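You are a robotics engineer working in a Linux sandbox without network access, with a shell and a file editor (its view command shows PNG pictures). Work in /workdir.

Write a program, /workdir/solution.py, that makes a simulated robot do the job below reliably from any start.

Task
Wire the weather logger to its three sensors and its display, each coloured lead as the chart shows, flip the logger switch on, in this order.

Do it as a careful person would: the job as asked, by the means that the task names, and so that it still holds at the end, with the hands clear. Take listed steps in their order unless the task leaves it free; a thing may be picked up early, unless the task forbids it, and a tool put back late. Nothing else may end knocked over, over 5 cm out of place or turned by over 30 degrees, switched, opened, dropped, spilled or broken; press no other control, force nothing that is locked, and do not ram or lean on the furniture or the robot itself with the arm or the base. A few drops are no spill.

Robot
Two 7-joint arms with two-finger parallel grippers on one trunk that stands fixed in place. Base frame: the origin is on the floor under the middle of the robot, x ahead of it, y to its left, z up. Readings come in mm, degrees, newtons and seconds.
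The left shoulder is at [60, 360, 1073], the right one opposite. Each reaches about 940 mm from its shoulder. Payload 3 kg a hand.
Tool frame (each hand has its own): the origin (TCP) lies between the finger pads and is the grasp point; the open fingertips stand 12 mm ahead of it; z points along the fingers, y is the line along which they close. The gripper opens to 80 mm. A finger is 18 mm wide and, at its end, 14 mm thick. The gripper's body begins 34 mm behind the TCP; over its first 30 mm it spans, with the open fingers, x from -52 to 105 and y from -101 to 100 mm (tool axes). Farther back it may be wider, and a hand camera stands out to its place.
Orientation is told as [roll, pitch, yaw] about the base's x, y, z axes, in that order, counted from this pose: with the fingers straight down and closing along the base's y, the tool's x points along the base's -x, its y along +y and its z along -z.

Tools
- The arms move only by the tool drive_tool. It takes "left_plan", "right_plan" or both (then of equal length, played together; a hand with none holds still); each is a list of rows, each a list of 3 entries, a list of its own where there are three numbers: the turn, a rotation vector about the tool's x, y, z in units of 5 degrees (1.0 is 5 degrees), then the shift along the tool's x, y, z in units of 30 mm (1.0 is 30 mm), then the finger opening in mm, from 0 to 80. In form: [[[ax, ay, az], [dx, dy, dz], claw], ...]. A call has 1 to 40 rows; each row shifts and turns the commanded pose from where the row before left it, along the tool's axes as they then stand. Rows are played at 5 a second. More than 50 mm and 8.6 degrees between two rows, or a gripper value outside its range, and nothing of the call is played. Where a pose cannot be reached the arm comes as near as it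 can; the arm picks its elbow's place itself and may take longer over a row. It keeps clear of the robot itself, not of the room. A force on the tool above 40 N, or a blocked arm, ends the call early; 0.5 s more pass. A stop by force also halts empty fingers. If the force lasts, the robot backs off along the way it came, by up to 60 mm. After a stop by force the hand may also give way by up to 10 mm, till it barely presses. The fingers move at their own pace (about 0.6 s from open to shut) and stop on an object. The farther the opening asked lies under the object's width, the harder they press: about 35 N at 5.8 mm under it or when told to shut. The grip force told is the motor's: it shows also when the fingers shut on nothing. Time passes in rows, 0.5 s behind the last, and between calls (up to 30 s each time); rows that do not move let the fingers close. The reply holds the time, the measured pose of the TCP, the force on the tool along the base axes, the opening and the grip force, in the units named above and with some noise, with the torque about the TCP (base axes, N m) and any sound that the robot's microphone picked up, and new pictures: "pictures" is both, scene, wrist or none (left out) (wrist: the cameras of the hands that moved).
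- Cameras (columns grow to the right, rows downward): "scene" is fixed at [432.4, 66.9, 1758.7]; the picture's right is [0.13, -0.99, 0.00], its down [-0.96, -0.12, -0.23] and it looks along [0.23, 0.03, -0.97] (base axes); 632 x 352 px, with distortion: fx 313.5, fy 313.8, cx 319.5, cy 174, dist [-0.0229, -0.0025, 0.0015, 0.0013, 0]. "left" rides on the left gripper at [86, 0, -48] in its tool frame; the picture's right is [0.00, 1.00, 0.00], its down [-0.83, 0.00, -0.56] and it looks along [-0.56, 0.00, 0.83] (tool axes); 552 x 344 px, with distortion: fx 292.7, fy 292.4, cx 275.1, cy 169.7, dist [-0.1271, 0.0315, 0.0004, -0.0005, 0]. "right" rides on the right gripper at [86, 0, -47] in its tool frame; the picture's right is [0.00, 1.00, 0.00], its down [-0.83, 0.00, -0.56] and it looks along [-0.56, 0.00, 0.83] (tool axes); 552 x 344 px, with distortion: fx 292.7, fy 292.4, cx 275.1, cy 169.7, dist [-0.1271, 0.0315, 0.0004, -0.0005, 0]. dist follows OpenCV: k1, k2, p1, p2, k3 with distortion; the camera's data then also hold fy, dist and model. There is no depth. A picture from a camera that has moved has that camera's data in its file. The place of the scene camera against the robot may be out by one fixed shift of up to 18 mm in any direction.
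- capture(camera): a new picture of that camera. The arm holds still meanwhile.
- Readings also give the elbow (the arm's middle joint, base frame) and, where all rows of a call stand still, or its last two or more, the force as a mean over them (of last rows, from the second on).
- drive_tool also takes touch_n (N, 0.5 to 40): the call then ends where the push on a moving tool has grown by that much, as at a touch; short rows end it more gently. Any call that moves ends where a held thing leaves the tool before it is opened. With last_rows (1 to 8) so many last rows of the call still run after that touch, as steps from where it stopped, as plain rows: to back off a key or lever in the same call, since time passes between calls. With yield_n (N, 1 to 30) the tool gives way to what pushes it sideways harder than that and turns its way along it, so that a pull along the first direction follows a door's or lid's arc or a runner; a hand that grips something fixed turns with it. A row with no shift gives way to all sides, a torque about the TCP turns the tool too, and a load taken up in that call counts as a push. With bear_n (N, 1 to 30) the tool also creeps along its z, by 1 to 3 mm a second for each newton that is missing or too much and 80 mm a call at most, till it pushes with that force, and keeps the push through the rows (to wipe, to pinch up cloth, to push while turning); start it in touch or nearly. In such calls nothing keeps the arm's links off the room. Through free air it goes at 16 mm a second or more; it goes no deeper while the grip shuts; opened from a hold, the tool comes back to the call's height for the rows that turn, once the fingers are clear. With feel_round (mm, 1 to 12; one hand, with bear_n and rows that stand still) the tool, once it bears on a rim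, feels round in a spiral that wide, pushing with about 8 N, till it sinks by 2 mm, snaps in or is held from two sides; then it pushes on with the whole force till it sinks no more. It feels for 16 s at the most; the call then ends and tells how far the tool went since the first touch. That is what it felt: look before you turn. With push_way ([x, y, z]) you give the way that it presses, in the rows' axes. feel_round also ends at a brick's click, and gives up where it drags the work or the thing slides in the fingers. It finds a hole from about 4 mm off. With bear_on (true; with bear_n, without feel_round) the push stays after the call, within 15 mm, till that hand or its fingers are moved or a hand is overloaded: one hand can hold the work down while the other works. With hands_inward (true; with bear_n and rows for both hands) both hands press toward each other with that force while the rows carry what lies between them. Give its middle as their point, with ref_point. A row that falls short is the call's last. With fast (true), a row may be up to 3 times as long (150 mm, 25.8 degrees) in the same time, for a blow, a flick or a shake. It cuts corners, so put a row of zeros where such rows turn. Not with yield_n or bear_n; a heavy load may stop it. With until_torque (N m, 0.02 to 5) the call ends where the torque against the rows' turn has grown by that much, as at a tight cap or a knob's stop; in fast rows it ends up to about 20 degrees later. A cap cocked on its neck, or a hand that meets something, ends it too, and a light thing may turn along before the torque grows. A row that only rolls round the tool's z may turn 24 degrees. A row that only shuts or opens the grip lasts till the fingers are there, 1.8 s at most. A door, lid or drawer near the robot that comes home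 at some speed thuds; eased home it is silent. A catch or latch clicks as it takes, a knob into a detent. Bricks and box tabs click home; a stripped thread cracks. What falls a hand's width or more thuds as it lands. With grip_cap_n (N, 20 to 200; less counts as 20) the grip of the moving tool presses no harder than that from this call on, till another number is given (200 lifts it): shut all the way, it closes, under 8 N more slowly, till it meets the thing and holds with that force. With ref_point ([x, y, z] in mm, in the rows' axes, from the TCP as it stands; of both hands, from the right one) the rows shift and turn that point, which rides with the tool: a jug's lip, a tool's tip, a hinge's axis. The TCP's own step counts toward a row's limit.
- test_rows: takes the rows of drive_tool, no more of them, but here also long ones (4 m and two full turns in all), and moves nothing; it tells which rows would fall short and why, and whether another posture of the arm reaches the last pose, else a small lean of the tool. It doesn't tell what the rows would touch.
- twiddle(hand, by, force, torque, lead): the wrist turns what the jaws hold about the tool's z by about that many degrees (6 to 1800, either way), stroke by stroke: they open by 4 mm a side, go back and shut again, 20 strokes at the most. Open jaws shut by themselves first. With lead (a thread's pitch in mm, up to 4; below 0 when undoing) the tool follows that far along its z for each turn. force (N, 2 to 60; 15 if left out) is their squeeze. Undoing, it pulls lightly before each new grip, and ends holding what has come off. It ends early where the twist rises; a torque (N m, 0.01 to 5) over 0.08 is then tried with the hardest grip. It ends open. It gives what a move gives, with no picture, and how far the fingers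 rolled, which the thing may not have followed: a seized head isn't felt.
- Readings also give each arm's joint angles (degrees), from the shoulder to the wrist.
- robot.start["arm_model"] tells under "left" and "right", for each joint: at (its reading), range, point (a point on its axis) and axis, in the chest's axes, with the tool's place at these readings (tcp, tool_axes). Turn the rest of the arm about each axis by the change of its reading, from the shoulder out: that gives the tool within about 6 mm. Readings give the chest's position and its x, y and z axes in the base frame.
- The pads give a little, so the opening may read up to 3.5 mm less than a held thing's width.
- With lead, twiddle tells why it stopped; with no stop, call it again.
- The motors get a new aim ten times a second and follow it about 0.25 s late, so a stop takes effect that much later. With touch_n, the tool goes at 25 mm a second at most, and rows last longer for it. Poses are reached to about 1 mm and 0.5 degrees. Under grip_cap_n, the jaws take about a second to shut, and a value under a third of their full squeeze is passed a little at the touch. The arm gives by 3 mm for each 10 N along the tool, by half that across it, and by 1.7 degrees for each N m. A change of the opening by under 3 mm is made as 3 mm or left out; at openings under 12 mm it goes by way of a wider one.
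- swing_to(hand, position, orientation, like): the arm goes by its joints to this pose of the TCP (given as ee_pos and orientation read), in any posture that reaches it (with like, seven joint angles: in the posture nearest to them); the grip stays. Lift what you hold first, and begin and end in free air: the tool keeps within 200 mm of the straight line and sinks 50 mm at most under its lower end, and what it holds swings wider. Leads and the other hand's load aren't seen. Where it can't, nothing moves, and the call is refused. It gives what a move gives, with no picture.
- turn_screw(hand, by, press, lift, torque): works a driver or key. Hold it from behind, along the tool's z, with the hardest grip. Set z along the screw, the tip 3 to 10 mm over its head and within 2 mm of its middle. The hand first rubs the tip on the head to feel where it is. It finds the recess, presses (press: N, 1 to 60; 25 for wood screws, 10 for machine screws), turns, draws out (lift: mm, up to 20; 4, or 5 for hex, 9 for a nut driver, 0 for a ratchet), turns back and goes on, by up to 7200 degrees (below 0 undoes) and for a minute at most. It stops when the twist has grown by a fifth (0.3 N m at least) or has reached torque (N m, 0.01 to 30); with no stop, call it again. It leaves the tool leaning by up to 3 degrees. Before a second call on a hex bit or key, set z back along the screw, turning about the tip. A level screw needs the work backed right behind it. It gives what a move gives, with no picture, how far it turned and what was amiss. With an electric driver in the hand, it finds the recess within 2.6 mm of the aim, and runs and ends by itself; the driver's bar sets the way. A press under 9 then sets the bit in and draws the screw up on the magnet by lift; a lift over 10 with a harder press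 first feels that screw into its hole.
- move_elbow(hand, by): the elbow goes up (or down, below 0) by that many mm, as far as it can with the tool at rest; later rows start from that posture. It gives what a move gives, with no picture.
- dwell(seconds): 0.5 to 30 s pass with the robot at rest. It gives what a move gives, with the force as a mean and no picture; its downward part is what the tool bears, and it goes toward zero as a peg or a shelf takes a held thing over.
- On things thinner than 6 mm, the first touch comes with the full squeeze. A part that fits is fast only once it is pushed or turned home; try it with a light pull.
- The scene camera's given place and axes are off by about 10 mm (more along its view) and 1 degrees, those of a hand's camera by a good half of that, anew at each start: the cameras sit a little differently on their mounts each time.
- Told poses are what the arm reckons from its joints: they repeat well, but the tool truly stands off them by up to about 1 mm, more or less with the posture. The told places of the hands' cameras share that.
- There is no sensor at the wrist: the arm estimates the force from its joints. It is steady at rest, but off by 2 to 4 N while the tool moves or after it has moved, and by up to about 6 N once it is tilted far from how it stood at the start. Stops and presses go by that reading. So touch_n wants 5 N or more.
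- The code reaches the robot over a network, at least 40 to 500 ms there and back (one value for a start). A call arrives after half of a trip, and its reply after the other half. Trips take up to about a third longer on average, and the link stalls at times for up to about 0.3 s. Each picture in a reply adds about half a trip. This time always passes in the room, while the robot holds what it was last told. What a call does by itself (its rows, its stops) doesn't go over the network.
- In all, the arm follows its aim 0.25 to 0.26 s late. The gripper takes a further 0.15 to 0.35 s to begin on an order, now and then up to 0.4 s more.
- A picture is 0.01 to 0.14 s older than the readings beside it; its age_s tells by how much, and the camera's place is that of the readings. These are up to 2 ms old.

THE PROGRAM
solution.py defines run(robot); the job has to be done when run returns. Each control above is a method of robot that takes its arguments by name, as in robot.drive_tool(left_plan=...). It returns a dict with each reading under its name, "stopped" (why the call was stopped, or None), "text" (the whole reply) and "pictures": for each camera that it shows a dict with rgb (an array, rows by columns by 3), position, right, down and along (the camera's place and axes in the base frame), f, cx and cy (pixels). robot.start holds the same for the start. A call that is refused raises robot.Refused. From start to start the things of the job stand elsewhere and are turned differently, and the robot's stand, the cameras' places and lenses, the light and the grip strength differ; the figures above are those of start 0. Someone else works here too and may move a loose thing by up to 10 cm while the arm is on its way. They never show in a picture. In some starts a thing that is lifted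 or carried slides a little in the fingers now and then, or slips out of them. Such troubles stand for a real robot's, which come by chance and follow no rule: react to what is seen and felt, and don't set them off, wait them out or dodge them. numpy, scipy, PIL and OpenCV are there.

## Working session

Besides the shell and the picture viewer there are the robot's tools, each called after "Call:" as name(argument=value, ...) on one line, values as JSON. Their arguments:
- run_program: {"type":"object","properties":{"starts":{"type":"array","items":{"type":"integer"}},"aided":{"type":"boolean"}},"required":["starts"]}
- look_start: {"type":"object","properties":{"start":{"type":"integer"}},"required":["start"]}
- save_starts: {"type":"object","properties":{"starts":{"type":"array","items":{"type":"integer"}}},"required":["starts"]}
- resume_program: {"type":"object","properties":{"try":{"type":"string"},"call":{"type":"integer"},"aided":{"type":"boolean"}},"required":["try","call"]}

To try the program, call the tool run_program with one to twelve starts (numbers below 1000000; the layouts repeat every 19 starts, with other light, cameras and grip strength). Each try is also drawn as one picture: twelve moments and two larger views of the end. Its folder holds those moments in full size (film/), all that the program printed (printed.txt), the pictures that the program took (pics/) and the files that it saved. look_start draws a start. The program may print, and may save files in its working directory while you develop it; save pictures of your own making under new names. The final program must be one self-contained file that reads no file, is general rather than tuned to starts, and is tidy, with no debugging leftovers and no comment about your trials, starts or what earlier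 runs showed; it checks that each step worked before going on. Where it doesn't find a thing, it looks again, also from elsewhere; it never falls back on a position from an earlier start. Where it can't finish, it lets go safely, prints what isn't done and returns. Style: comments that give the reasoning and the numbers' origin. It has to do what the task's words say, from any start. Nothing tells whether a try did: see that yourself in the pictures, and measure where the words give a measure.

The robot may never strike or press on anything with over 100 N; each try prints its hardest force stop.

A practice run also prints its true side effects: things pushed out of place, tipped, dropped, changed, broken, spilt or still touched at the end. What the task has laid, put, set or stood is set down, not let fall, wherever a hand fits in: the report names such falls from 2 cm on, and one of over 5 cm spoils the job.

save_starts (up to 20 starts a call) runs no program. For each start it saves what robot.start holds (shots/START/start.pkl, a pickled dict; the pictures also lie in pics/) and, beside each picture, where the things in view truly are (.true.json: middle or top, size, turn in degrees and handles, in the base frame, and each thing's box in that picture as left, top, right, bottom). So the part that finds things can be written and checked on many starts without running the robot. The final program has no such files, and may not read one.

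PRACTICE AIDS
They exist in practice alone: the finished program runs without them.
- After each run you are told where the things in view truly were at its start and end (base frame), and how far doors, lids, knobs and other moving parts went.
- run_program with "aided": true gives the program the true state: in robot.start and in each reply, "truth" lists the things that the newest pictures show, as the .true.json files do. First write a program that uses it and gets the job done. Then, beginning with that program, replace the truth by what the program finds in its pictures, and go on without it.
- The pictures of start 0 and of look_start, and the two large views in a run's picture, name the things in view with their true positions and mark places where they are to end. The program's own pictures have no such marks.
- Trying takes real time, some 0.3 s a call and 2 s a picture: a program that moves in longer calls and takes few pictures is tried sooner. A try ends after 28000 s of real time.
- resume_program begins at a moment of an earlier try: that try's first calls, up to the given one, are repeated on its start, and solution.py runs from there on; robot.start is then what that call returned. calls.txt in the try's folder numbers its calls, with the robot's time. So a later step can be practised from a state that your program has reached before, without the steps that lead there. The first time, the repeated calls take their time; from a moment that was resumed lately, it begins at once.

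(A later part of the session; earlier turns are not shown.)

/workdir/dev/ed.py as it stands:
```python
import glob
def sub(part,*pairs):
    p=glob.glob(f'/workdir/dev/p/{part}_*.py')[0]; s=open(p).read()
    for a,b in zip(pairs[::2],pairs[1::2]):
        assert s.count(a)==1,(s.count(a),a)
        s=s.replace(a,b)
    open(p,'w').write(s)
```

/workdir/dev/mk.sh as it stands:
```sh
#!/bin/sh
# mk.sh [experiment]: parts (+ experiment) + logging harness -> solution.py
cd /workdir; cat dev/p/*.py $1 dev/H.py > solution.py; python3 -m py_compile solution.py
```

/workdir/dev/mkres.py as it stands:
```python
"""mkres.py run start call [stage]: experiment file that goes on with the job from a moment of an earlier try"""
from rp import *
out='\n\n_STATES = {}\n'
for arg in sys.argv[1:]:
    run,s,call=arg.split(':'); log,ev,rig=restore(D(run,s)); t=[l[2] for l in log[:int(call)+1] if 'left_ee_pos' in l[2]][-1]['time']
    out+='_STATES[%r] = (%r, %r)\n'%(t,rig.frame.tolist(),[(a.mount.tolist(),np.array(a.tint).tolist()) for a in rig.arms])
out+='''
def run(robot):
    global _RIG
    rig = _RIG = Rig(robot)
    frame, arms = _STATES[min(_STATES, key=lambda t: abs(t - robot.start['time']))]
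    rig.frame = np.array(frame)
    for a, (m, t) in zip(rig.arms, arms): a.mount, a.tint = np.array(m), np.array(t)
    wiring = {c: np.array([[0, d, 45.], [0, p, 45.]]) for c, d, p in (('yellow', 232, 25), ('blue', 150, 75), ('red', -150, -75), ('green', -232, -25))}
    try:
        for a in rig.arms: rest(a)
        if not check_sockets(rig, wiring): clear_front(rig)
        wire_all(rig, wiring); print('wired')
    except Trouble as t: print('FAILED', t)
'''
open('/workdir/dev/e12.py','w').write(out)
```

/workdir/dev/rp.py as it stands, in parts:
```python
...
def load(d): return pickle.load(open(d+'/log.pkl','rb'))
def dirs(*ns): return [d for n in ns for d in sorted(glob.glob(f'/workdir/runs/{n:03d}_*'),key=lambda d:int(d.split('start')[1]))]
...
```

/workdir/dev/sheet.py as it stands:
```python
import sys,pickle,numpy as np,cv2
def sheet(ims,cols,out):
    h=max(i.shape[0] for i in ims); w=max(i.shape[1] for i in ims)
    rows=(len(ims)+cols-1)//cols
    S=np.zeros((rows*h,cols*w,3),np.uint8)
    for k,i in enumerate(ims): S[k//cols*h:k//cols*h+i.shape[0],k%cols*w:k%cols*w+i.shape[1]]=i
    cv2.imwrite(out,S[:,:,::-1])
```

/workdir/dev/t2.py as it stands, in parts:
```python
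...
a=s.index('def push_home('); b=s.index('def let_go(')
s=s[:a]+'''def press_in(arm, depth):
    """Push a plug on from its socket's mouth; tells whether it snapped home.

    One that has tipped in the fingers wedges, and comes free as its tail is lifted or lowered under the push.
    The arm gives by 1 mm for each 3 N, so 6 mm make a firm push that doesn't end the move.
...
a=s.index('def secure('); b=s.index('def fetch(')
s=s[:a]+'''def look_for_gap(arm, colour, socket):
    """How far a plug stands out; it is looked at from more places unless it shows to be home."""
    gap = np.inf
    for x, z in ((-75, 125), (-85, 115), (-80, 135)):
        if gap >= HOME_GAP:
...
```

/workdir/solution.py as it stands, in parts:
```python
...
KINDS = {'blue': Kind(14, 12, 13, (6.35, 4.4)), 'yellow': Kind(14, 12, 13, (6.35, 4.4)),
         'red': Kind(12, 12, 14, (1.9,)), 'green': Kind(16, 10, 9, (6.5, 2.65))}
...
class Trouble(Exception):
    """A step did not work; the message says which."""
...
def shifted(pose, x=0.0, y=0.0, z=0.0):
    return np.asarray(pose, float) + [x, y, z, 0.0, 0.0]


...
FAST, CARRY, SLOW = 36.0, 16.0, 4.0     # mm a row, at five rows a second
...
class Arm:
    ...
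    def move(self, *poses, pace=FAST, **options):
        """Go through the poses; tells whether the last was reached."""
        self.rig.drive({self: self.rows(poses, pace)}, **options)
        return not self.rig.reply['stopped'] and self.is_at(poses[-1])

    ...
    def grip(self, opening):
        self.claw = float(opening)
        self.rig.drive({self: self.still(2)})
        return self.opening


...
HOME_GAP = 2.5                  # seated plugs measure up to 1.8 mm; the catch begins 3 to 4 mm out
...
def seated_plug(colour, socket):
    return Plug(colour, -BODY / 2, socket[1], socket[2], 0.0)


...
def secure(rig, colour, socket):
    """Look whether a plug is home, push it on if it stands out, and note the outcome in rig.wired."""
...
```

Call:
run_program(starts=[152,153,154,156,157,158,162,163,164,167,170,161])

```text
start 152: the program ran to its end; ended at 1045 s after 515 calls; force stops 0; side effects: none; picture: runs/025_start152/film.png
truly, at the start (base frame, mm): blue lead middle [505.0, 144.0, 733.0]; blue plug middle [516.0, 347.0, 736.0], turned -2.0 degrees; blue plug middle [497.0, -60.0, 736.0], turned 178.0 degrees; red lead middle [529.0, 67.0, 733.0]; red plug middle [498.0, 269.0, 736.0], turned 14.0 degrees; red plug middle [549.0, -137.0, 736.0], turned -173.0 degrees; yellow lead middle [598.0, 55.0, 733.0]; yellow plug middle [601.0, 259.0, 736.0], turned -1.0 degrees; yellow plug middle [594.0, -148.0, 736.0], turned 179.0 degrees; green lead middle [654.0, 171.0, 733.0]; green plug middle [678.0, 371.0, 735.0], turned -7.0 degrees; green plug middle [629.0, -29.0, 735.0], turned 173.0 degrees; logger switch middle [727.0, 40.0, 815.0], slid to 0.0 (shut 0.0, open 22.0)
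truly, at the end (base frame, mm): blue lead middle [582.0, 197.0, 753.0]; blue plug middle [688.0, 232.0, 775.0], turned -90.0 degrees; blue plug middle [688.0, 157.0, 775.0], turned -90.0 degrees; red lead middle [584.0, -27.0, 752.0]; red plug middle [689.0, 7.0, 775.0], turned -90.0 degrees; red plug middle [689.0, -68.0, 775.0], turned -90.0 degrees; yellow lead middle [592.0, 207.0, 758.0]; yellow plug middle [688.0, 314.0, 775.0], turned -90.0 degrees; yellow plug middle [688.0, 107.0, 775.0], turned -90.0 degrees; green lead middle [592.0, -53.0, 757.0]; green plug middle [686.0, 57.0, 775.0], turned -90.0 degrees; green plug middle [686.0, -150.0, 775.0], turned -90.0 degrees; logger switch middle [727.0, 18.0, 815.0], slid to 22.0 (shut 0.0, open 22.0)
truly, parts that move: logger switch slides from 0 (shut) to 22 (open) mm: 0 at the start, 0 to 22 on the way, 22 at the end
Done: all eight plugs are home and the logger is on.

start 153: the program ran to its end; ended at 1033 s after 511 calls; force stops 0; side effects: none; picture: runs/025_start153/film.png
truly, at the start (base frame, mm): blue lead middle [433.0, 32.0, 733.0]; blue plug middle [465.0, 233.0, 736.0], turned -9.0 degrees; blue plug middle [402.0, -169.0, 736.0], turned 171.0 degrees; red lead middle [471.0, 58.0, 733.0]; red plug middle [502.0, 259.0, 736.0], turned -9.0 degrees; red plug middle [440.0, -144.0, 736.0], turned 171.0 degrees; yellow lead middle [566.0, 95.0, 733.0]; yellow plug middle [582.0, 297.0, 736.0], turned -5.0 degrees; yellow plug middle [549.0, -108.0, 736.0], turned 175.0 degrees; green lead middle [593.0, 16.0, 733.0]; green plug middle [597.0, 218.0, 735.0], turned -1.0 degrees; green plug middle [588.0, -185.0, 735.0], turned 179.0 degrees; logger switch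 middle [677.0, -10.0, 815.0], slid to 0.0 (shut 0.0, open 22.0)
truly, at the end (base frame, mm): blue lead middle [532.0, 146.0, 752.0]; blue plug middle [638.0, 182.0, 775.0], turned -90.0 degrees; blue plug middle [638.0, 107.0, 775.0], turned -90.0 degrees; red lead middle [534.0, -77.0, 752.0]; red plug middle [639.0, -43.0, 775.0], turned -90.0 degrees; red plug middle [639.0, -118.0, 775.0], turned -90.0 degrees; yellow lead middle [542.0, 156.0, 758.0]; yellow plug middle [638.0, 264.0, 775.0], turned -90.0 degrees; yellow plug middle [638.0, 57.0, 775.0], turned -90.0 degrees; green lead middle [543.0, -104.0, 758.0]; green plug middle [636.0, 7.0, 775.0], turned -90.0 degrees; green plug middle [637.0, -200.0, 775.0], turned -90.0 degrees; logger switch middle [677.0, -32.0, 815.0], slid to 22.0 (shut 0.0, open 22.0)
truly, parts that move: logger switch slides from 0 (shut) to 22 (open) mm: 0 at the start, 0 to 22 on the way, 22 at the end
Done: all eight plugs are home and the logger is on.

start 154: the program ran to its end; ended at 1182 s after 561 calls; force stops 0; side effects: none; picture: runs/025_start154/film.png
truly, at the start (base frame, mm): blue lead middle [446.0, 10.0, 733.0]; blue plug middle [479.0, 211.0, 736.0], turned -9.0 degrees; blue plug middle [413.0, -191.0, 736.0], turned 171.0 degrees; red lead middle [550.0, 119.0, 733.0]; red plug middle [598.0, 318.0, 736.0], turned -18.0 degrees; red plug middle [504.0, -79.0, 736.0], turned 167.0 degrees; yellow lead middle [601.0, 147.0, 733.0]; yellow plug middle [639.0, 346.0, 736.0], turned -10.0 degrees; yellow plug middle [561.0, -51.0, 736.0], turned 173.0 degrees; green lead middle [595.0, 43.0, 734.0]; green plug middle [587.0, 242.0, 735.0], turned -4.0 degrees; green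 plug middle [585.0, -157.0, 735.0], turned 171.0 degrees; logger switch middle [677.0, -10.0, 815.0], slid to 0.0 (shut 0.0, open 22.0)
truly, at the end (base frame, mm): blue lead middle [532.0, 146.0, 752.0]; blue plug middle [638.0, 182.0, 775.0], turned -90.0 degrees; blue plug middle [638.0, 107.0, 775.0], turned -89.0 degrees; red lead middle [534.0, -77.0, 752.0]; red plug middle [639.0, -43.0, 775.0], turned -90.0 degrees; red plug middle [639.0, -118.0, 775.0], turned -90.0 degrees; yellow lead middle [542.0, 158.0, 757.0]; yellow plug middle [638.0, 264.0, 775.0], turned -90.0 degrees; yellow plug middle [638.0, 57.0, 775.0], turned -90.0 degrees; green lead middle [542.0, -103.0, 757.0]; green plug middle [636.0, 7.0, 774.0], turned -90.0 degrees; green plug middle [636.0, -200.0, 775.0], turned -90.0 degrees; logger switch middle [677.0, -32.0, 815.0], slid to 22.0 (shut 0.0, open 22.0)
truly, parts that move: logger switch slides from 0 (shut) to 22 (open) mm: 0 at the start, 0 to 22 on the way, 22 at the end
Done: all eight plugs are home and the logger is on.

start 156: the program ran to its end; ended at 982 s after 495 calls; force stops 0; side effects: none; picture: runs/025_start156/film.png
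truly, at the start (base frame, mm): blue lead middle [523.0, -38.0, 733.0]; blue plug middle [565.0, 161.0, 736.0], turned -12.0 degrees; blue plug middle [481.0, -237.0, 736.0], turned 168.0 degrees; red lead middle [615.0, -22.0, 733.0]; red plug middle [611.0, 182.0, 736.0], turned 1.0 degrees; red plug middle [618.0, -226.0, 736.0], turned -179.0 degrees; yellow lead middle [667.0, 75.0, 733.0]; yellow plug middle [692.0, 277.0, 736.0], turned -7.0 degrees; yellow plug middle [642.0, -127.0, 736.0], turned 173.0 degrees; green lead middle [688.0, -15.0, 733.0]; green plug middle [690.0, 186.0, 735.0], turned -1.0 degrees; green plug middle [684.0, -217.0, 735.0], turned 179.0 degrees; logger switch middle [777.0, -60.0, 815.0], slid to 0.0 (shut 0.0, open 22.0)
truly, at the end (base frame, mm): blue lead middle [632.0, 96.0, 752.0]; blue plug middle [738.0, 132.0, 775.0], turned -90.0 degrees; blue plug middle [738.0, 57.0, 775.0], turned -90.0 degrees; red lead middle [634.0, -127.0, 752.0]; red plug middle [739.0, -93.0, 775.0], turned -90.0 degrees; red plug middle [739.0, -168.0, 775.0], turned -90.0 degrees; yellow lead middle [642.0, 106.0, 758.0]; yellow plug middle [738.0, 214.0, 775.0], turned -90.0 degrees; yellow plug middle [738.0, 7.0, 775.0], turned -90.0 degrees; green lead middle [642.0, -153.0, 757.0]; green plug middle [736.0, -43.0, 774.0], turned -90.0 degrees; green plug middle [737.0, -250.0, 775.0], turned -90.0 degrees; logger switch middle [777.0, -82.0, 815.0], slid to 22.0 (shut 0.0, open 22.0)
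truly, parts that move: logger switch slides from 0 (shut) to 22 (open) mm: 0 at the start, 0 to 22 on the way, 22 at the end
Done: all eight plugs are home and the logger is on.

start 157: the program ran to its end; ended at 1569 s after 743 calls; force stops 0; side effects: none; picture: runs/025_start157/film.png
truly, at the start (base frame, mm): blue lead middle [466.0, -47.0, 733.0]; blue plug middle [450.0, 156.0, 736.0], turned 4.0 degrees; blue plug middle [481.0, -250.0, 736.0], turned -176.0 degrees; red lead middle [513.0, -82.0, 733.0]; red plug middle [513.0, 122.0, 736.0], turned 0.0 degrees; red plug middle [513.0, -286.0, 736.0], turned -180.0 degrees; yellow lead middle [555.0, -68.0, 733.0]; yellow plug middle [559.0, 135.0, 736.0], turned -1.0 degrees; yellow plug middle [551.0, -272.0, 736.0], turned 179.0 degrees; green lead middle [599.0, -41.0, 733.0]; green plug middle [604.0, 160.0, 735.0], turned -2.0 degrees; green plug middle [593.0, -243.0, 735.0], turned 178.0 degrees; logger switch middle [677.0, -110.0, 815.0], slid to 0.0 (shut 0.0, open 22.0)
truly, at the end (base frame, mm): blue lead middle [532.0, 45.0, 753.0]; blue plug middle [638.0, 82.0, 775.0], turned -90.0 degrees; blue plug middle [638.0, 7.0, 775.0], turned -90.0 degrees; red lead middle [533.0, -176.0, 752.0]; red plug middle [639.0, -143.0, 775.0], turned -90.0 degrees; red plug middle [639.0, -218.0, 775.0], turned -90.0 degrees; yellow lead middle [542.0, 55.0, 757.0]; yellow plug middle [638.0, 164.0, 774.0], turned -90.0 degrees; yellow plug middle [638.0, -43.0, 775.0], turned -90.0 degrees; green lead middle [542.0, -203.0, 757.0]; green plug middle [636.0, -93.0, 775.0], turned -90.0 degrees; green plug middle [636.0, -300.0, 775.0], turned -90.0 degrees; logger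 switch middle [677.0, -132.0, 815.0], slid to 22.0 (shut 0.0, open 22.0)
truly, parts that move: logger switch slides from 0 (shut) to 22 (open) mm: 0 at the start, 0 to 22 on the way, 22 at the end
Setback: the blue plug is not held by its sides (opening 0.0 mm)
Setback: the blue plug is not held by its sides (opening 0.0 mm)
Setback: the blue plug is not held by its sides (opening 0.0 mm)
Setback: the green plug is not held by its sides (opening 0.0 mm)
Done: all eight plugs are home and the logger is on.

start 158: the program ran to its end; ended at 1175 s after 501 calls; force stops 0; side effects: none; picture: runs/025_start158/film.png
truly, at the start (base frame, mm): blue lead middle [452.0, -60.0, 733.0]; blue plug middle [476.0, 142.0, 736.0], turned -7.0 degrees; blue plug middle [428.0, -262.0, 736.0], turned 173.0 degrees; red lead middle [529.0, -103.0, 733.0]; red plug middle [513.0, 99.0, 736.0], turned 1.0 degrees; red plug middle [542.0, -305.0, 736.0], turned -179.0 degrees; yellow lead middle [569.0, -12.0, 734.0]; yellow plug middle [557.0, 191.0, 736.0], turned -1.0 degrees; yellow plug middle [603.0, -212.0, 736.0], turned -166.0 degrees; green lead middle [587.0, -84.0, 733.0]; green plug middle [588.0, 117.0, 735.0], turned 0.0 degrees; green plug middle [585.0, -286.0, 735.0], turned 180.0 degrees; logger switch middle [677.0, -110.0, 815.0], slid to 0.0 (shut 0.0, open 22.0)
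truly, at the end (base frame, mm): blue lead middle [532.0, 46.0, 753.0]; blue plug middle [638.0, 82.0, 775.0], turned -90.0 degrees; blue plug middle [638.0, 7.0, 775.0], turned -90.0 degrees; red lead middle [534.0, -177.0, 752.0]; red plug middle [639.0, -143.0, 775.0], turned -90.0 degrees; red plug middle [639.0, -218.0, 775.0], turned -90.0 degrees; yellow lead middle [542.0, 56.0, 758.0]; yellow plug middle [638.0, 164.0, 775.0], turned -90.0 degrees; yellow plug middle [638.0, -43.0, 775.0], turned -90.0 degrees; green lead middle [542.0, -203.0, 757.0]; green plug middle [636.0, -93.0, 775.0], turned -90.0 degrees; green plug middle [637.0, -300.0, 775.0], turned -90.0 degrees; logger switch middle [677.0, -132.0, 815.0], slid to 22.0 (shut 0.0, open 22.0)
truly, parts that move: logger switch slides from 0 (shut) to 22 (open) mm: 0 at the start, 0 to 22 on the way, 22 at the end
Done: all eight plugs are home and the logger is on.

start 162: the program ran to its end; ended at 1069 s after 494 calls; force stops 0; side effects: none; picture: runs/025_start162/film.png
truly, at the start (base frame, mm): blue lead middle [433.0, 24.0, 733.0]; blue plug middle [428.0, 227.0, 736.0], turned 1.0 degrees; blue plug middle [438.0, -180.0, 736.0], turned -179.0 degrees; red lead middle [514.0, -3.0, 733.0]; red plug middle [525.0, 201.0, 736.0], turned -3.0 degrees; red plug middle [501.0, -206.0, 736.0], turned 177.0 degrees; yellow lead middle [588.0, 55.0, 733.0]; yellow plug middle [570.0, 258.0, 736.0], turned 5.0 degrees; yellow plug middle [606.0, -147.0, 736.0], turned -175.0 degrees; green lead middle [621.0, 135.0, 733.0]; green plug middle [638.0, 336.0, 735.0], turned -7.0 degrees; green plug middle [609.0, -66.0, 735.0], turned 176.0 degrees; logger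 switch middle [677.0, -10.0, 815.0], slid to 0.0 (shut 0.0, open 22.0)
truly, at the end (base frame, mm): blue lead middle [532.0, 146.0, 753.0]; blue plug middle [638.0, 182.0, 775.0], turned -90.0 degrees; blue plug middle [638.0, 107.0, 775.0], turned -90.0 degrees; red lead middle [534.0, -78.0, 752.0]; red plug middle [639.0, -43.0, 775.0], turned -90.0 degrees; red plug middle [639.0, -118.0, 775.0], turned -90.0 degrees; yellow lead middle [542.0, 155.0, 758.0]; yellow plug middle [638.0, 264.0, 775.0], turned -90.0 degrees; yellow plug middle [638.0, 57.0, 775.0], turned -90.0 degrees; green lead middle [542.0, -103.0, 758.0]; green plug middle [636.0, 7.0, 775.0], turned -90.0 degrees; green plug middle [636.0, -200.0, 775.0], turned -90.0 degrees; logger switch middle [677.0, -32.0, 815.0], slid to 22.0 (shut 0.0, open 22.0)
truly, parts that move: logger switch slides from 0 (shut) to 22 (open) mm: 0 at the start, 0 to 22 on the way, 22 at the end
Done: all eight plugs are home and the logger is on.

start 163: the program ran to its end; ended at 1089 s after 539 calls; force stops 0; side effects: none; picture: runs/025_start163/film.png
truly, at the start (base frame, mm): blue lead middle [450.0, 0.0, 733.0]; blue plug middle [437.0, 203.0, 736.0], turned 4.0 degrees; blue plug middle [463.0, -203.0, 736.0], turned -176.0 degrees; red lead middle [515.0, -4.0, 733.0]; red plug middle [493.0, 199.0, 736.0], turned 6.0 degrees; red plug middle [537.0, -207.0, 736.0], turned -174.0 degrees; yellow lead middle [633.0, 130.0, 736.0]; yellow plug middle [640.0, 334.0, 736.0], turned 0.0 degrees; yellow plug middle [635.0, -73.0, 736.0], turned -175.0 degrees; green lead middle [613.0, 33.0, 734.0]; green plug middle [601.0, 232.0, 735.0], turned 1.0 degrees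; green plug middle [605.0, -167.0, 735.0], turned 171.0 degrees; logger switch middle [677.0, -10.0, 815.0], slid to 0.0 (shut 0.0, open 22.0)
truly, at the end (base frame, mm): blue lead middle [532.0, 146.0, 752.0]; blue plug middle [638.0, 182.0, 775.0], turned -90.0 degrees; blue plug middle [638.0, 107.0, 775.0], turned -90.0 degrees; red lead middle [534.0, -77.0, 752.0]; red plug middle [639.0, -43.0, 775.0], turned -90.0 degrees; red plug middle [639.0, -118.0, 775.0], turned -90.0 degrees; yellow lead middle [542.0, 164.0, 758.0]; yellow plug middle [638.0, 57.0, 775.0], turned -90.0 degrees; yellow plug middle [638.0, 264.0, 775.0], turned -90.0 degrees; green lead middle [542.0, -103.0, 757.0]; green plug middle [636.0, 8.0, 775.0], turned -90.0 degrees; green plug middle [636.0, -200.0, 774.0], turned -90.0 degrees; logger switch middle [677.0, -32.0, 815.0], slid to 22.0 (shut 0.0, open 22.0)
truly, parts that move: logger switch slides from 0 (shut) to 22 (open) mm: 0 at the start, 0 to 22 on the way, 22 at the end
Done: all eight plugs are home and the logger is on.

start 164: the program ran to its end; ended at 1224 s after 504 calls; force stops 0; side effects: none; picture: runs/025_start164/film.png
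truly, at the start (base frame, mm): blue lead middle [442.0, 8.0, 733.0]; blue plug middle [425.0, 211.0, 736.0], turned 5.0 degrees; blue plug middle [460.0, -195.0, 736.0], turned -175.0 degrees; red lead middle [567.0, 60.0, 733.0]; red plug middle [517.0, 258.0, 736.0], turned 16.0 degrees; red plug middle [610.0, -139.0, 736.0], turned -166.0 degrees; yellow lead middle [591.0, 97.0, 736.0]; yellow plug middle [576.0, 296.0, 736.0], turned 11.0 degrees; yellow plug middle [565.0, -102.0, 736.0], turned 171.0 degrees; green lead middle [602.0, -10.0, 733.0]; green plug middle [600.0, 191.0, 735.0], turned 0.0 degrees; green plug middle [602.0, -212.0, 735.0], turned -180.0 degrees; logger switch middle [677.0, -10.0, 815.0], slid to 0.0 (shut 0.0, open 22.0)
truly, at the end (base frame, mm): blue lead middle [532.0, 146.0, 752.0]; blue plug middle [638.0, 182.0, 775.0], turned -90.0 degrees; blue plug middle [638.0, 107.0, 775.0], turned -90.0 degrees; red lead middle [534.0, -77.0, 752.0]; red plug middle [639.0, -43.0, 775.0], turned -90.0 degrees; red plug middle [639.0, -118.0, 775.0], turned -90.0 degrees; yellow lead middle [542.0, 156.0, 757.0]; yellow plug middle [638.0, 264.0, 774.0], turned -90.0 degrees; yellow plug middle [638.0, 57.0, 775.0], turned -90.0 degrees; green lead middle [543.0, -103.0, 758.0]; green plug middle [636.0, 7.0, 776.0], turned -90.0 degrees; green plug middle [637.0, -200.0, 775.0], turned -90.0 degrees; logger switch middle [677.0, -32.0, 815.0], slid to 22.0 (shut 0.0, open 22.0)
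truly, parts that move: logger switch slides from 0 (shut) to 22 (open) mm: 0 at the start, 0 to 22 on the way, 22 at the end
Done: all eight plugs are home and the logger is on.

start 167: the program ran to its end; ended at 1273 s after 589 calls; force stops 0; side effects: none; picture: runs/025_start167/film.png
truly, at the start (base frame, mm): blue lead middle [450.0, 40.0, 733.0]; blue plug middle [478.0, 242.0, 736.0], turned -8.0 degrees; blue plug middle [423.0, -161.0, 736.0], turned 172.0 degrees; red lead middle [526.0, 92.0, 733.0]; red plug middle [547.0, 295.0, 736.0], turned -6.0 degrees; red plug middle [505.0, -111.0, 736.0], turned 174.0 degrees; yellow lead middle [623.0, 158.0, 734.0]; yellow plug middle [634.0, 361.0, 736.0], turned -5.0 degrees; yellow plug middle [614.0, -45.0, 736.0], turned 177.0 degrees; green lead middle [601.0, 73.0, 733.0]; green plug middle [604.0, 274.0, 735.0], turned -1.0 degrees; green plug middle [596.0, -128.0, 735.0], turned 179.0 degrees; logger switch middle [677.0, -10.0, 815.0], slid to 0.0 (shut 0.0, open 22.0)
truly, at the end (base frame, mm): blue lead middle [532.0, 144.0, 752.0]; blue plug middle [638.0, 182.0, 775.0], turned -90.0 degrees; blue plug middle [638.0, 107.0, 775.0], turned -89.0 degrees; red lead middle [534.0, -77.0, 752.0]; red plug middle [639.0, -43.0, 775.0], turned -90.0 degrees; red plug middle [639.0, -118.0, 775.0], turned -90.0 degrees; yellow lead middle [542.0, 159.0, 757.0]; yellow plug middle [638.0, 264.0, 775.0], turned -90.0 degrees; yellow plug middle [638.0, 57.0, 775.0], turned -90.0 degrees; green lead middle [543.0, -104.0, 758.0]; green plug middle [636.0, 7.0, 775.0], turned -90.0 degrees; green plug middle [637.0, -200.0, 775.0], turned -90.0 degrees; logger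 switch middle [677.0, -32.0, 815.0], slid to 22.0 (shut 0.0, open 22.0)
truly, parts that move: logger switch slides from 0 (shut) to 22 (open) mm: 0 at the start, 0 to 22 on the way, 22 at the end
Setback: the blue plug sticks, and has to come out again
Done: all eight plugs are home and the logger is on.

start 170: the program ran to its end; ended at 1147 s after 501 calls; force stops 0; side effects: none; picture: runs/025_start170/film.png
truly, at the start (base frame, mm): blue lead middle [442.0, 63.0, 733.0]; blue plug middle [448.0, 267.0, 736.0], turned -2.0 degrees; blue plug middle [436.0, -140.0, 736.0], turned 178.0 degrees; red lead middle [501.0, 17.0, 734.0]; red plug middle [518.0, 220.0, 736.0], turned -5.0 degrees; red plug middle [485.0, -186.0, 736.0], turned 176.0 degrees; yellow lead middle [517.0, 86.0, 733.0]; yellow plug middle [507.0, 289.0, 736.0], turned 2.0 degrees; yellow plug middle [526.0, -117.0, 736.0], turned -177.0 degrees; green lead middle [590.0, 10.0, 733.0]; green plug middle [586.0, 211.0, 735.0], turned 1.0 degrees; green plug middle [594.0, -192.0, 735.0], turned -179.0 degrees; logger switch middle [677.0, -10.0, 815.0], slid to 0.0 (shut 0.0, open 22.0)
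truly, at the end (base frame, mm): blue lead middle [532.0, 146.0, 753.0]; blue plug middle [638.0, 182.0, 775.0], turned -90.0 degrees; blue plug middle [638.0, 107.0, 775.0], turned -90.0 degrees; red lead middle [534.0, -75.0, 752.0]; red plug middle [639.0, -43.0, 775.0], turned -90.0 degrees; red plug middle [639.0, -118.0, 775.0], turned -90.0 degrees; yellow lead middle [542.0, 154.0, 758.0]; yellow plug middle [638.0, 264.0, 775.0], turned -90.0 degrees; yellow plug middle [638.0, 57.0, 775.0], turned -90.0 degrees; green lead middle [542.0, -103.0, 756.0]; green plug middle [636.0, 7.0, 774.0], turned -90.0 degrees; green plug middle [636.0, -200.0, 775.0], turned -90.0 degrees; logger switch middle [677.0, -32.0, 815.0], slid to 22.0 (shut 0.0, open 22.0)
truly, parts that move: logger switch slides from 0 (shut) to 22 (open) mm: 0 at the start, 0 to 22 on the way, 22 at the end
Done: all eight plugs are home and the logger is on.

start 161: the program ran to its end; ended at 1157 s after 502 calls; force stops 0; side effects: none; picture: runs/025_start161/film.png
truly, at the start (base frame, mm): blue lead middle [451.0, 134.0, 733.0]; blue plug middle [452.0, 338.0, 736.0], turned 0.0 degrees; blue plug middle [450.0, -69.0, 736.0], turned 180.0 degrees; red lead middle [507.0, 100.0, 733.0]; red plug middle [505.0, 304.0, 736.0], turned 0.0 degrees; red plug middle [509.0, -104.0, 736.0], turned -180.0 degrees; yellow lead middle [554.0, 66.0, 733.0]; yellow plug middle [560.0, 270.0, 736.0], turned -2.0 degrees; yellow plug middle [548.0, -137.0, 736.0], turned 178.0 degrees; green lead middle [595.0, 51.0, 733.0]; green plug middle [604.0, 252.0, 735.0], turned -3.0 degrees; green plug middle [585.0, -151.0, 735.0], turned 177.0 degrees; logger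 switch middle [677.0, 40.0, 815.0], slid to 0.0 (shut 0.0, open 22.0)
truly, at the end (base frame, mm): blue lead middle [532.0, 196.0, 753.0]; blue plug middle [638.0, 232.0, 775.0], turned -90.0 degrees; blue plug middle [638.0, 157.0, 775.0], turned -90.0 degrees; red lead middle [534.0, -27.0, 752.0]; red plug middle [639.0, 7.0, 775.0], turned -90.0 degrees; red plug middle [639.0, -68.0, 775.0], turned -90.0 degrees; yellow lead middle [542.0, 205.0, 758.0]; yellow plug middle [638.0, 314.0, 775.0], turned -90.0 degrees; yellow plug middle [638.0, 107.0, 775.0], turned -90.0 degrees; green lead middle [542.0, -52.0, 757.0]; green plug middle [636.0, 58.0, 774.0], turned -91.0 degrees; green plug middle [636.0, -150.0, 775.0], turned -90.0 degrees; logger switch middle [677.0, 18.0, 815.0], slid to 22.0 (shut 0.0, open 22.0)
truly, parts that move: logger switch slides from 0 (shut) to 22 (open) mm: 0 at the start, 0 to 22 on the way, 22 at the end
Done: all eight plugs are home and the logger is on.
```

```bash
cd /workdir; cp solution.py dev/solution_025.py; ls runs/025_start167; ls runs/025_start167/pics | grep png | tr '\n' ' ' | sed 's/.png//g; s/_left/l/g; s/_right/r/g'; cat runs/025_start167/pics/$(ls runs/025_start167/pics | grep json | tail -1)
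```

```text
calls.txt
film
film.png
pics
printed.txt
solution.py
000l 000r 000_scene 002l 003r 005l 006r 009l 010r 013l 014r 016l 017r 020l 021r 023l 024r 037l 039l 042l 044l 052r 054r 057r 059r 065l 068r 074l 093l 096r 101l 108l 110r 115l 131l 134r 138l 145l 148r 152l 169l 172r 176l 190l 192r 196l 211l 213r 216l 219r 227l 241l 243r 248r 271r 276l 278r 283r 308r 311l 313r 317l 343l 348l 350r 354l 375l 377l 380l 401l 403r 407l 421l 423r 427l 451l 456l 458r 462l 483l 488l 491r 495l 515l 518l 521r 529l 546l 548r 552r 576r 581l 583r 587r 610r 614l 616l 618l 620l 624r 626r 628r 630r 633r 644r {"position": [476.1, -21.5, 987.2], "right": [-0.0011, 1.0, 0.0025], "down": [0.7175, -0.0009, 0.6966], "along": [0.6966, 0.0025, -0.7174], "f": 292.7, "cx": 275.1, "cy": 169.7, "fy": 292.4, "dist": [-0.1271, 0.0315, 0.0004, -0.0005, 0], "model": "radial", "age_s": 0.083}
```

```bash
cd /workdir; python3 - <<'E'
import cv2,numpy as np
ims=[]
for n in (343,375,377,380,401,451):
    im=cv2.imread(f'runs/025_start167/pics/{n}_left.png')[::-1,::-1]
    im=cv2.resize(im[70:242,138:414] if n!=401 else im,(552,344),interpolation=cv2.INTER_CUBIC); cv2.putText(im,str(n),(5,25),0,.8,(255,255,255),2); ims.append(im)
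cv2.imwrite('dev/a.png',np.vstack([np.hstack(ims[:3]),np.hstack(ims[3:])]))
E
```

```text
(no output)
```

View /workdir/dev/a.png

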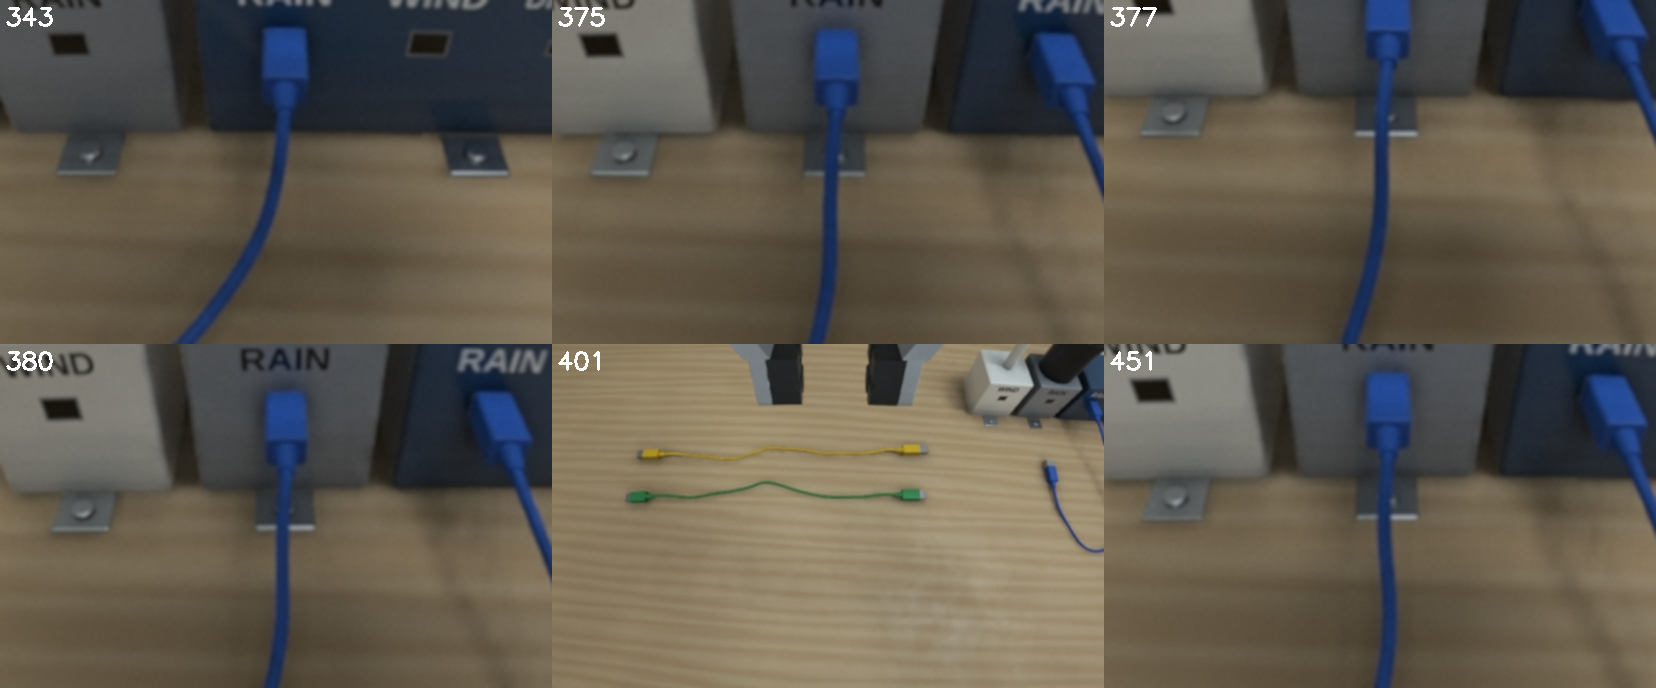

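```bash
cd /workdir/dev; python3 - <<'E'
from rp import *
X=[];F=[]
for d in dirs(13,14,15,16,19,20):
    ev=pickle.load(open(d+'/ev.pkl','rb'))[0]; G={}
    for e in ev:
        if e[0]=='standing_out' and not isinstance(e[3],str) and e[3]<2.5: G.setdefault((e[2][1],round(e[2][2][1]/10)),[]).append(e[3])
    for k,g in G.items():
        F.append(g[0])
        if len(g)>1:
            X.append(g[-1]-g[0])
            if abs(X[-1])>=1: print(d[-12:],k,g)
print(len(X),np.unique(X,return_counts=True)); print(np.unique(F,return_counts=True))
E
grep -n 'wired' p/*.py | cut -c1-150
```

```text
/013_start40 ('blue', 8) [-0.25, -1.25]
/013_start42 ('blue', 15) [-1.0, -0.0]
/013_start42 ('green', -23) [0.75, -0.25]
/013_start44 ('blue', 15) [-2.75, -1.25]
/013_start48 ('blue', 8) [-0.75, 0.75]
/013_start48 ('blue', 15) [-1.0, 1.25]
/013_start48 ('yellow', 2) [0.5, 1.75]
/013_start49 ('red', -8) [-1.25, -0.25]
/013_start53 ('blue', 7) [0.25, -0.75]
/013_start53 ('blue', 15) [0.5, -0.5]
/014_start57 ('red', -7) [1.0, -0.0]
/015_start78 ('blue', 8) [0.75, -0.25]
/015_start78 ('yellow', 2) [1.25, 0.25]
/015_start82 ('blue', 8) [0.75, -1.25]
/015_start82 ('blue', 15) [2.0, -0.0]
/015_start82 ('yellow', 3) [0.75, -0.25]
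/015_start82 ('yellow', 23) [2.0, -0.0]
/015_start94 ('yellow', 3) [-0.5, 0.5]
016_start106 ('yellow', 23) [0.75, -0.25]
016_start107 ('green', -23) [1.75, 0.75]
019_start115 ('red', -15) [1.75, 0.75]
019_start115 ('yellow', 2) [0.25, 1.25]
019_start115 ('green', -2) [-1.0, 0.25]
019_start127 ('red', -8) [1.0, -0.0]
019_start130 ('blue', 15) [1.5, 0.25]
020_start140 ('blue', 15) [1.25, 0.25]
020_start140 ('green', -2) [-0.0, -1.0]
020_start144 ('red', -8) [-0.0, 1.0]
020_start144 ('green', -2) [0.25, -0.75]
208 (array([-2.  , -1.25, -1.  , -0.75, -0.5 , -0.25,  0.  ,  0.25,  0.5 ,  0.75,  1.  ,  1.25,  1.5 ,  2.25]), array([ 3,  1, 15, 11, 27, 27, 46, 41, 17, 10,  5,  2,  2,  1]))
(array([-2.75, -2.25, -1.5 , -1.25, -1.  , -0.75, -0.5 , -0.25, -0.  ,  0.25,  0.5 ,  0.75,  1.  ,  1.25,  1.5 ,  1.75,  2.  ,  2.25]), array([ 1,  1,  2,  4,  6, 13, 17, 25, 27, 39, 28, 31, 14, 11,  4,  3,  2,  1]))
p/a_head.py:4:2. Lay the leads out in lanes, clear of the devices and of the loops that wired leads will make.
p/b_robot.py:173:        self.wired = set()      # plugs seen to be home
p/g_handling.py:6:Scene = namedtuple('Scene', 'plugs cords under wired')
p/g_handling.py:81:    return Scene(plugs, {colour: TABLE[cells] for colour, cells in cords.items()}, under, list(rig.wired))
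p/g_handling.py:100:    return [solid for other in others + scene.wired for solid in plug_solids(other)]
p/g_handling.py:332:    twins = [other for other in scene.wired if other.colour == plug.colour]
p/g_handling.py:451:    Where they lie at first, the loops of wired leads would lie over the others and trap them.
p/h_wiring.py:3:CORRIDOR_X = -270.0     # the loops of wired leads reach 200 mm from the devices
p/h_wiring.py:76:    """Take a plug to its socket; tells whether there was a way to. tether is the socket of its wired twin."""
p/h_wiring.py:80:    if tether is None and plug.y > y + 250:       # round the loops of the wired leads
p/h_wiring.py:124:    """Look whether a plug is home, push it on if it stands out, and note the outcome in rig.wired."""
p/h_wiring.py:126:    rig.wired.discard(plug)
p/h_wiring.py:140:        rig.wired.add(plug)
p/h_wiring.py:163:        tether = next((socket for socket in sockets if seated_plug(colour, socket) in rig.wired), None)
p/h_wiring.py:164:        empty = [socket for socket in sockets if seated_plug(colour, socket) not in rig.wired]
p/h_wiring.py:179:    raise Trouble(f'the {colour} lead could not be wired')
p/h_wiring.py:192:    return sum(seated_plug(*pair) in rig.wired for pair in pairs)
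p/h_wiring.py:198:    # From right to left, each lead is laid over the wired ones or beside them, never under them.
p/i_main.py:57:        print(f'Not done: {trouble}. {len(rig.wired)} of 8 plugs are home, and the logger is not on.')
```

```bash
cd /workdir/dev && cat > e.py <<'E'
from ed import sub
sub('b', "self.wired = set()      # plugs seen to be home", "self.wired = {}         # the plugs that are home, each with the gap from which it has come loose")
sub('h', '''HOME_GAP = 2.5                  # seated plugs measure up to 1.8 mm; the catch begins 3 to 4 mm out
''', '''HOME_GAP = 2.5                  # a plug leaves its catch 3 to 4 mm out
''',
'''def let_go(arm, colour):
    arm.grip(KINDS[colour].width + 12)
    arm.move(shifted(arm.pose, x=-25, z=40), pace=CARRY)
''', '''def let_go(arm, colour, socket):
    """Leave a plug that has snapped home, and look whether it stays.

    The slanted view may put the gap 3 mm off, but it repeats to 1.5 mm, so later looks are compared with this one.
    """
    arm.grip(KINDS[colour].width + 12)
    arm.move(shifted(arm.pose, x=-25, z=40), pace=CARRY)
    gap = look_for_gap(arm, colour, socket, HOME_GAP + 3)
    if gap > HOME_GAP + 3:
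        raise Trouble(f'the {colour} plug did not stay in its socket')
    arm.rig.wired[seated_plug(colour, socket)] = max(gap + 1.5, HOME_GAP)
''',
'''        let_go(arm, plug.colour)
        secure(rig, plug.colour, socket)
''', '''        let_go(arm, plug.colour, socket)
''',
'''def look_for_gap(arm, colour, socket):
    """How far a plug stands out; it is looked at from more places unless it shows to be home."""
''', '''def look_for_gap(arm, colour, socket, limit):
    """How far a plug stands out; it is looked at from more places while that seems to be over a limit."""
''',
'        if gap >= HOME_GAP:\n', '        if gap > limit:\n',
'''    """Look whether a plug is home, push it on if it stands out, and note the outcome in rig.wired."""
''', '''    """Look whether a plug is still home. One that stands out, or has never snapped, is pushed on."""
''',
'''    rig.wired.discard(plug)
    gap = look_for_gap(arm, colour, socket)
    if HOME_GAP <= gap < kind.nose + 2:
''', '''    limit = rig.wired.get(plug, -np.inf)
    gap = look_for_gap(arm, colour, socket, limit)
    if gap <= limit:
        return
    rig.wired.pop(plug, None)
    if gap < kind.nose + 2:
''',
'''        let_go(arm, colour)
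        gap = look_for_gap(arm, colour, socket)
    if gap < HOME_GAP:
        rig.wired.add(plug)
''', '''        let_go(arm, colour, socket)
''')
E
python3 e.py; sed -i "s/^        for a in rig.arms: rest(a)$/        rig.wired = {seated_plug(c, s): 3 for c in wiring for s in wiring[c]}\n&/" mkres.py; cd ..; awk 'length>120{print FILENAME": "FNR}' dev/p/*.py; sh dev/mk.sh dev/F.py
```

```text
(no output)
```

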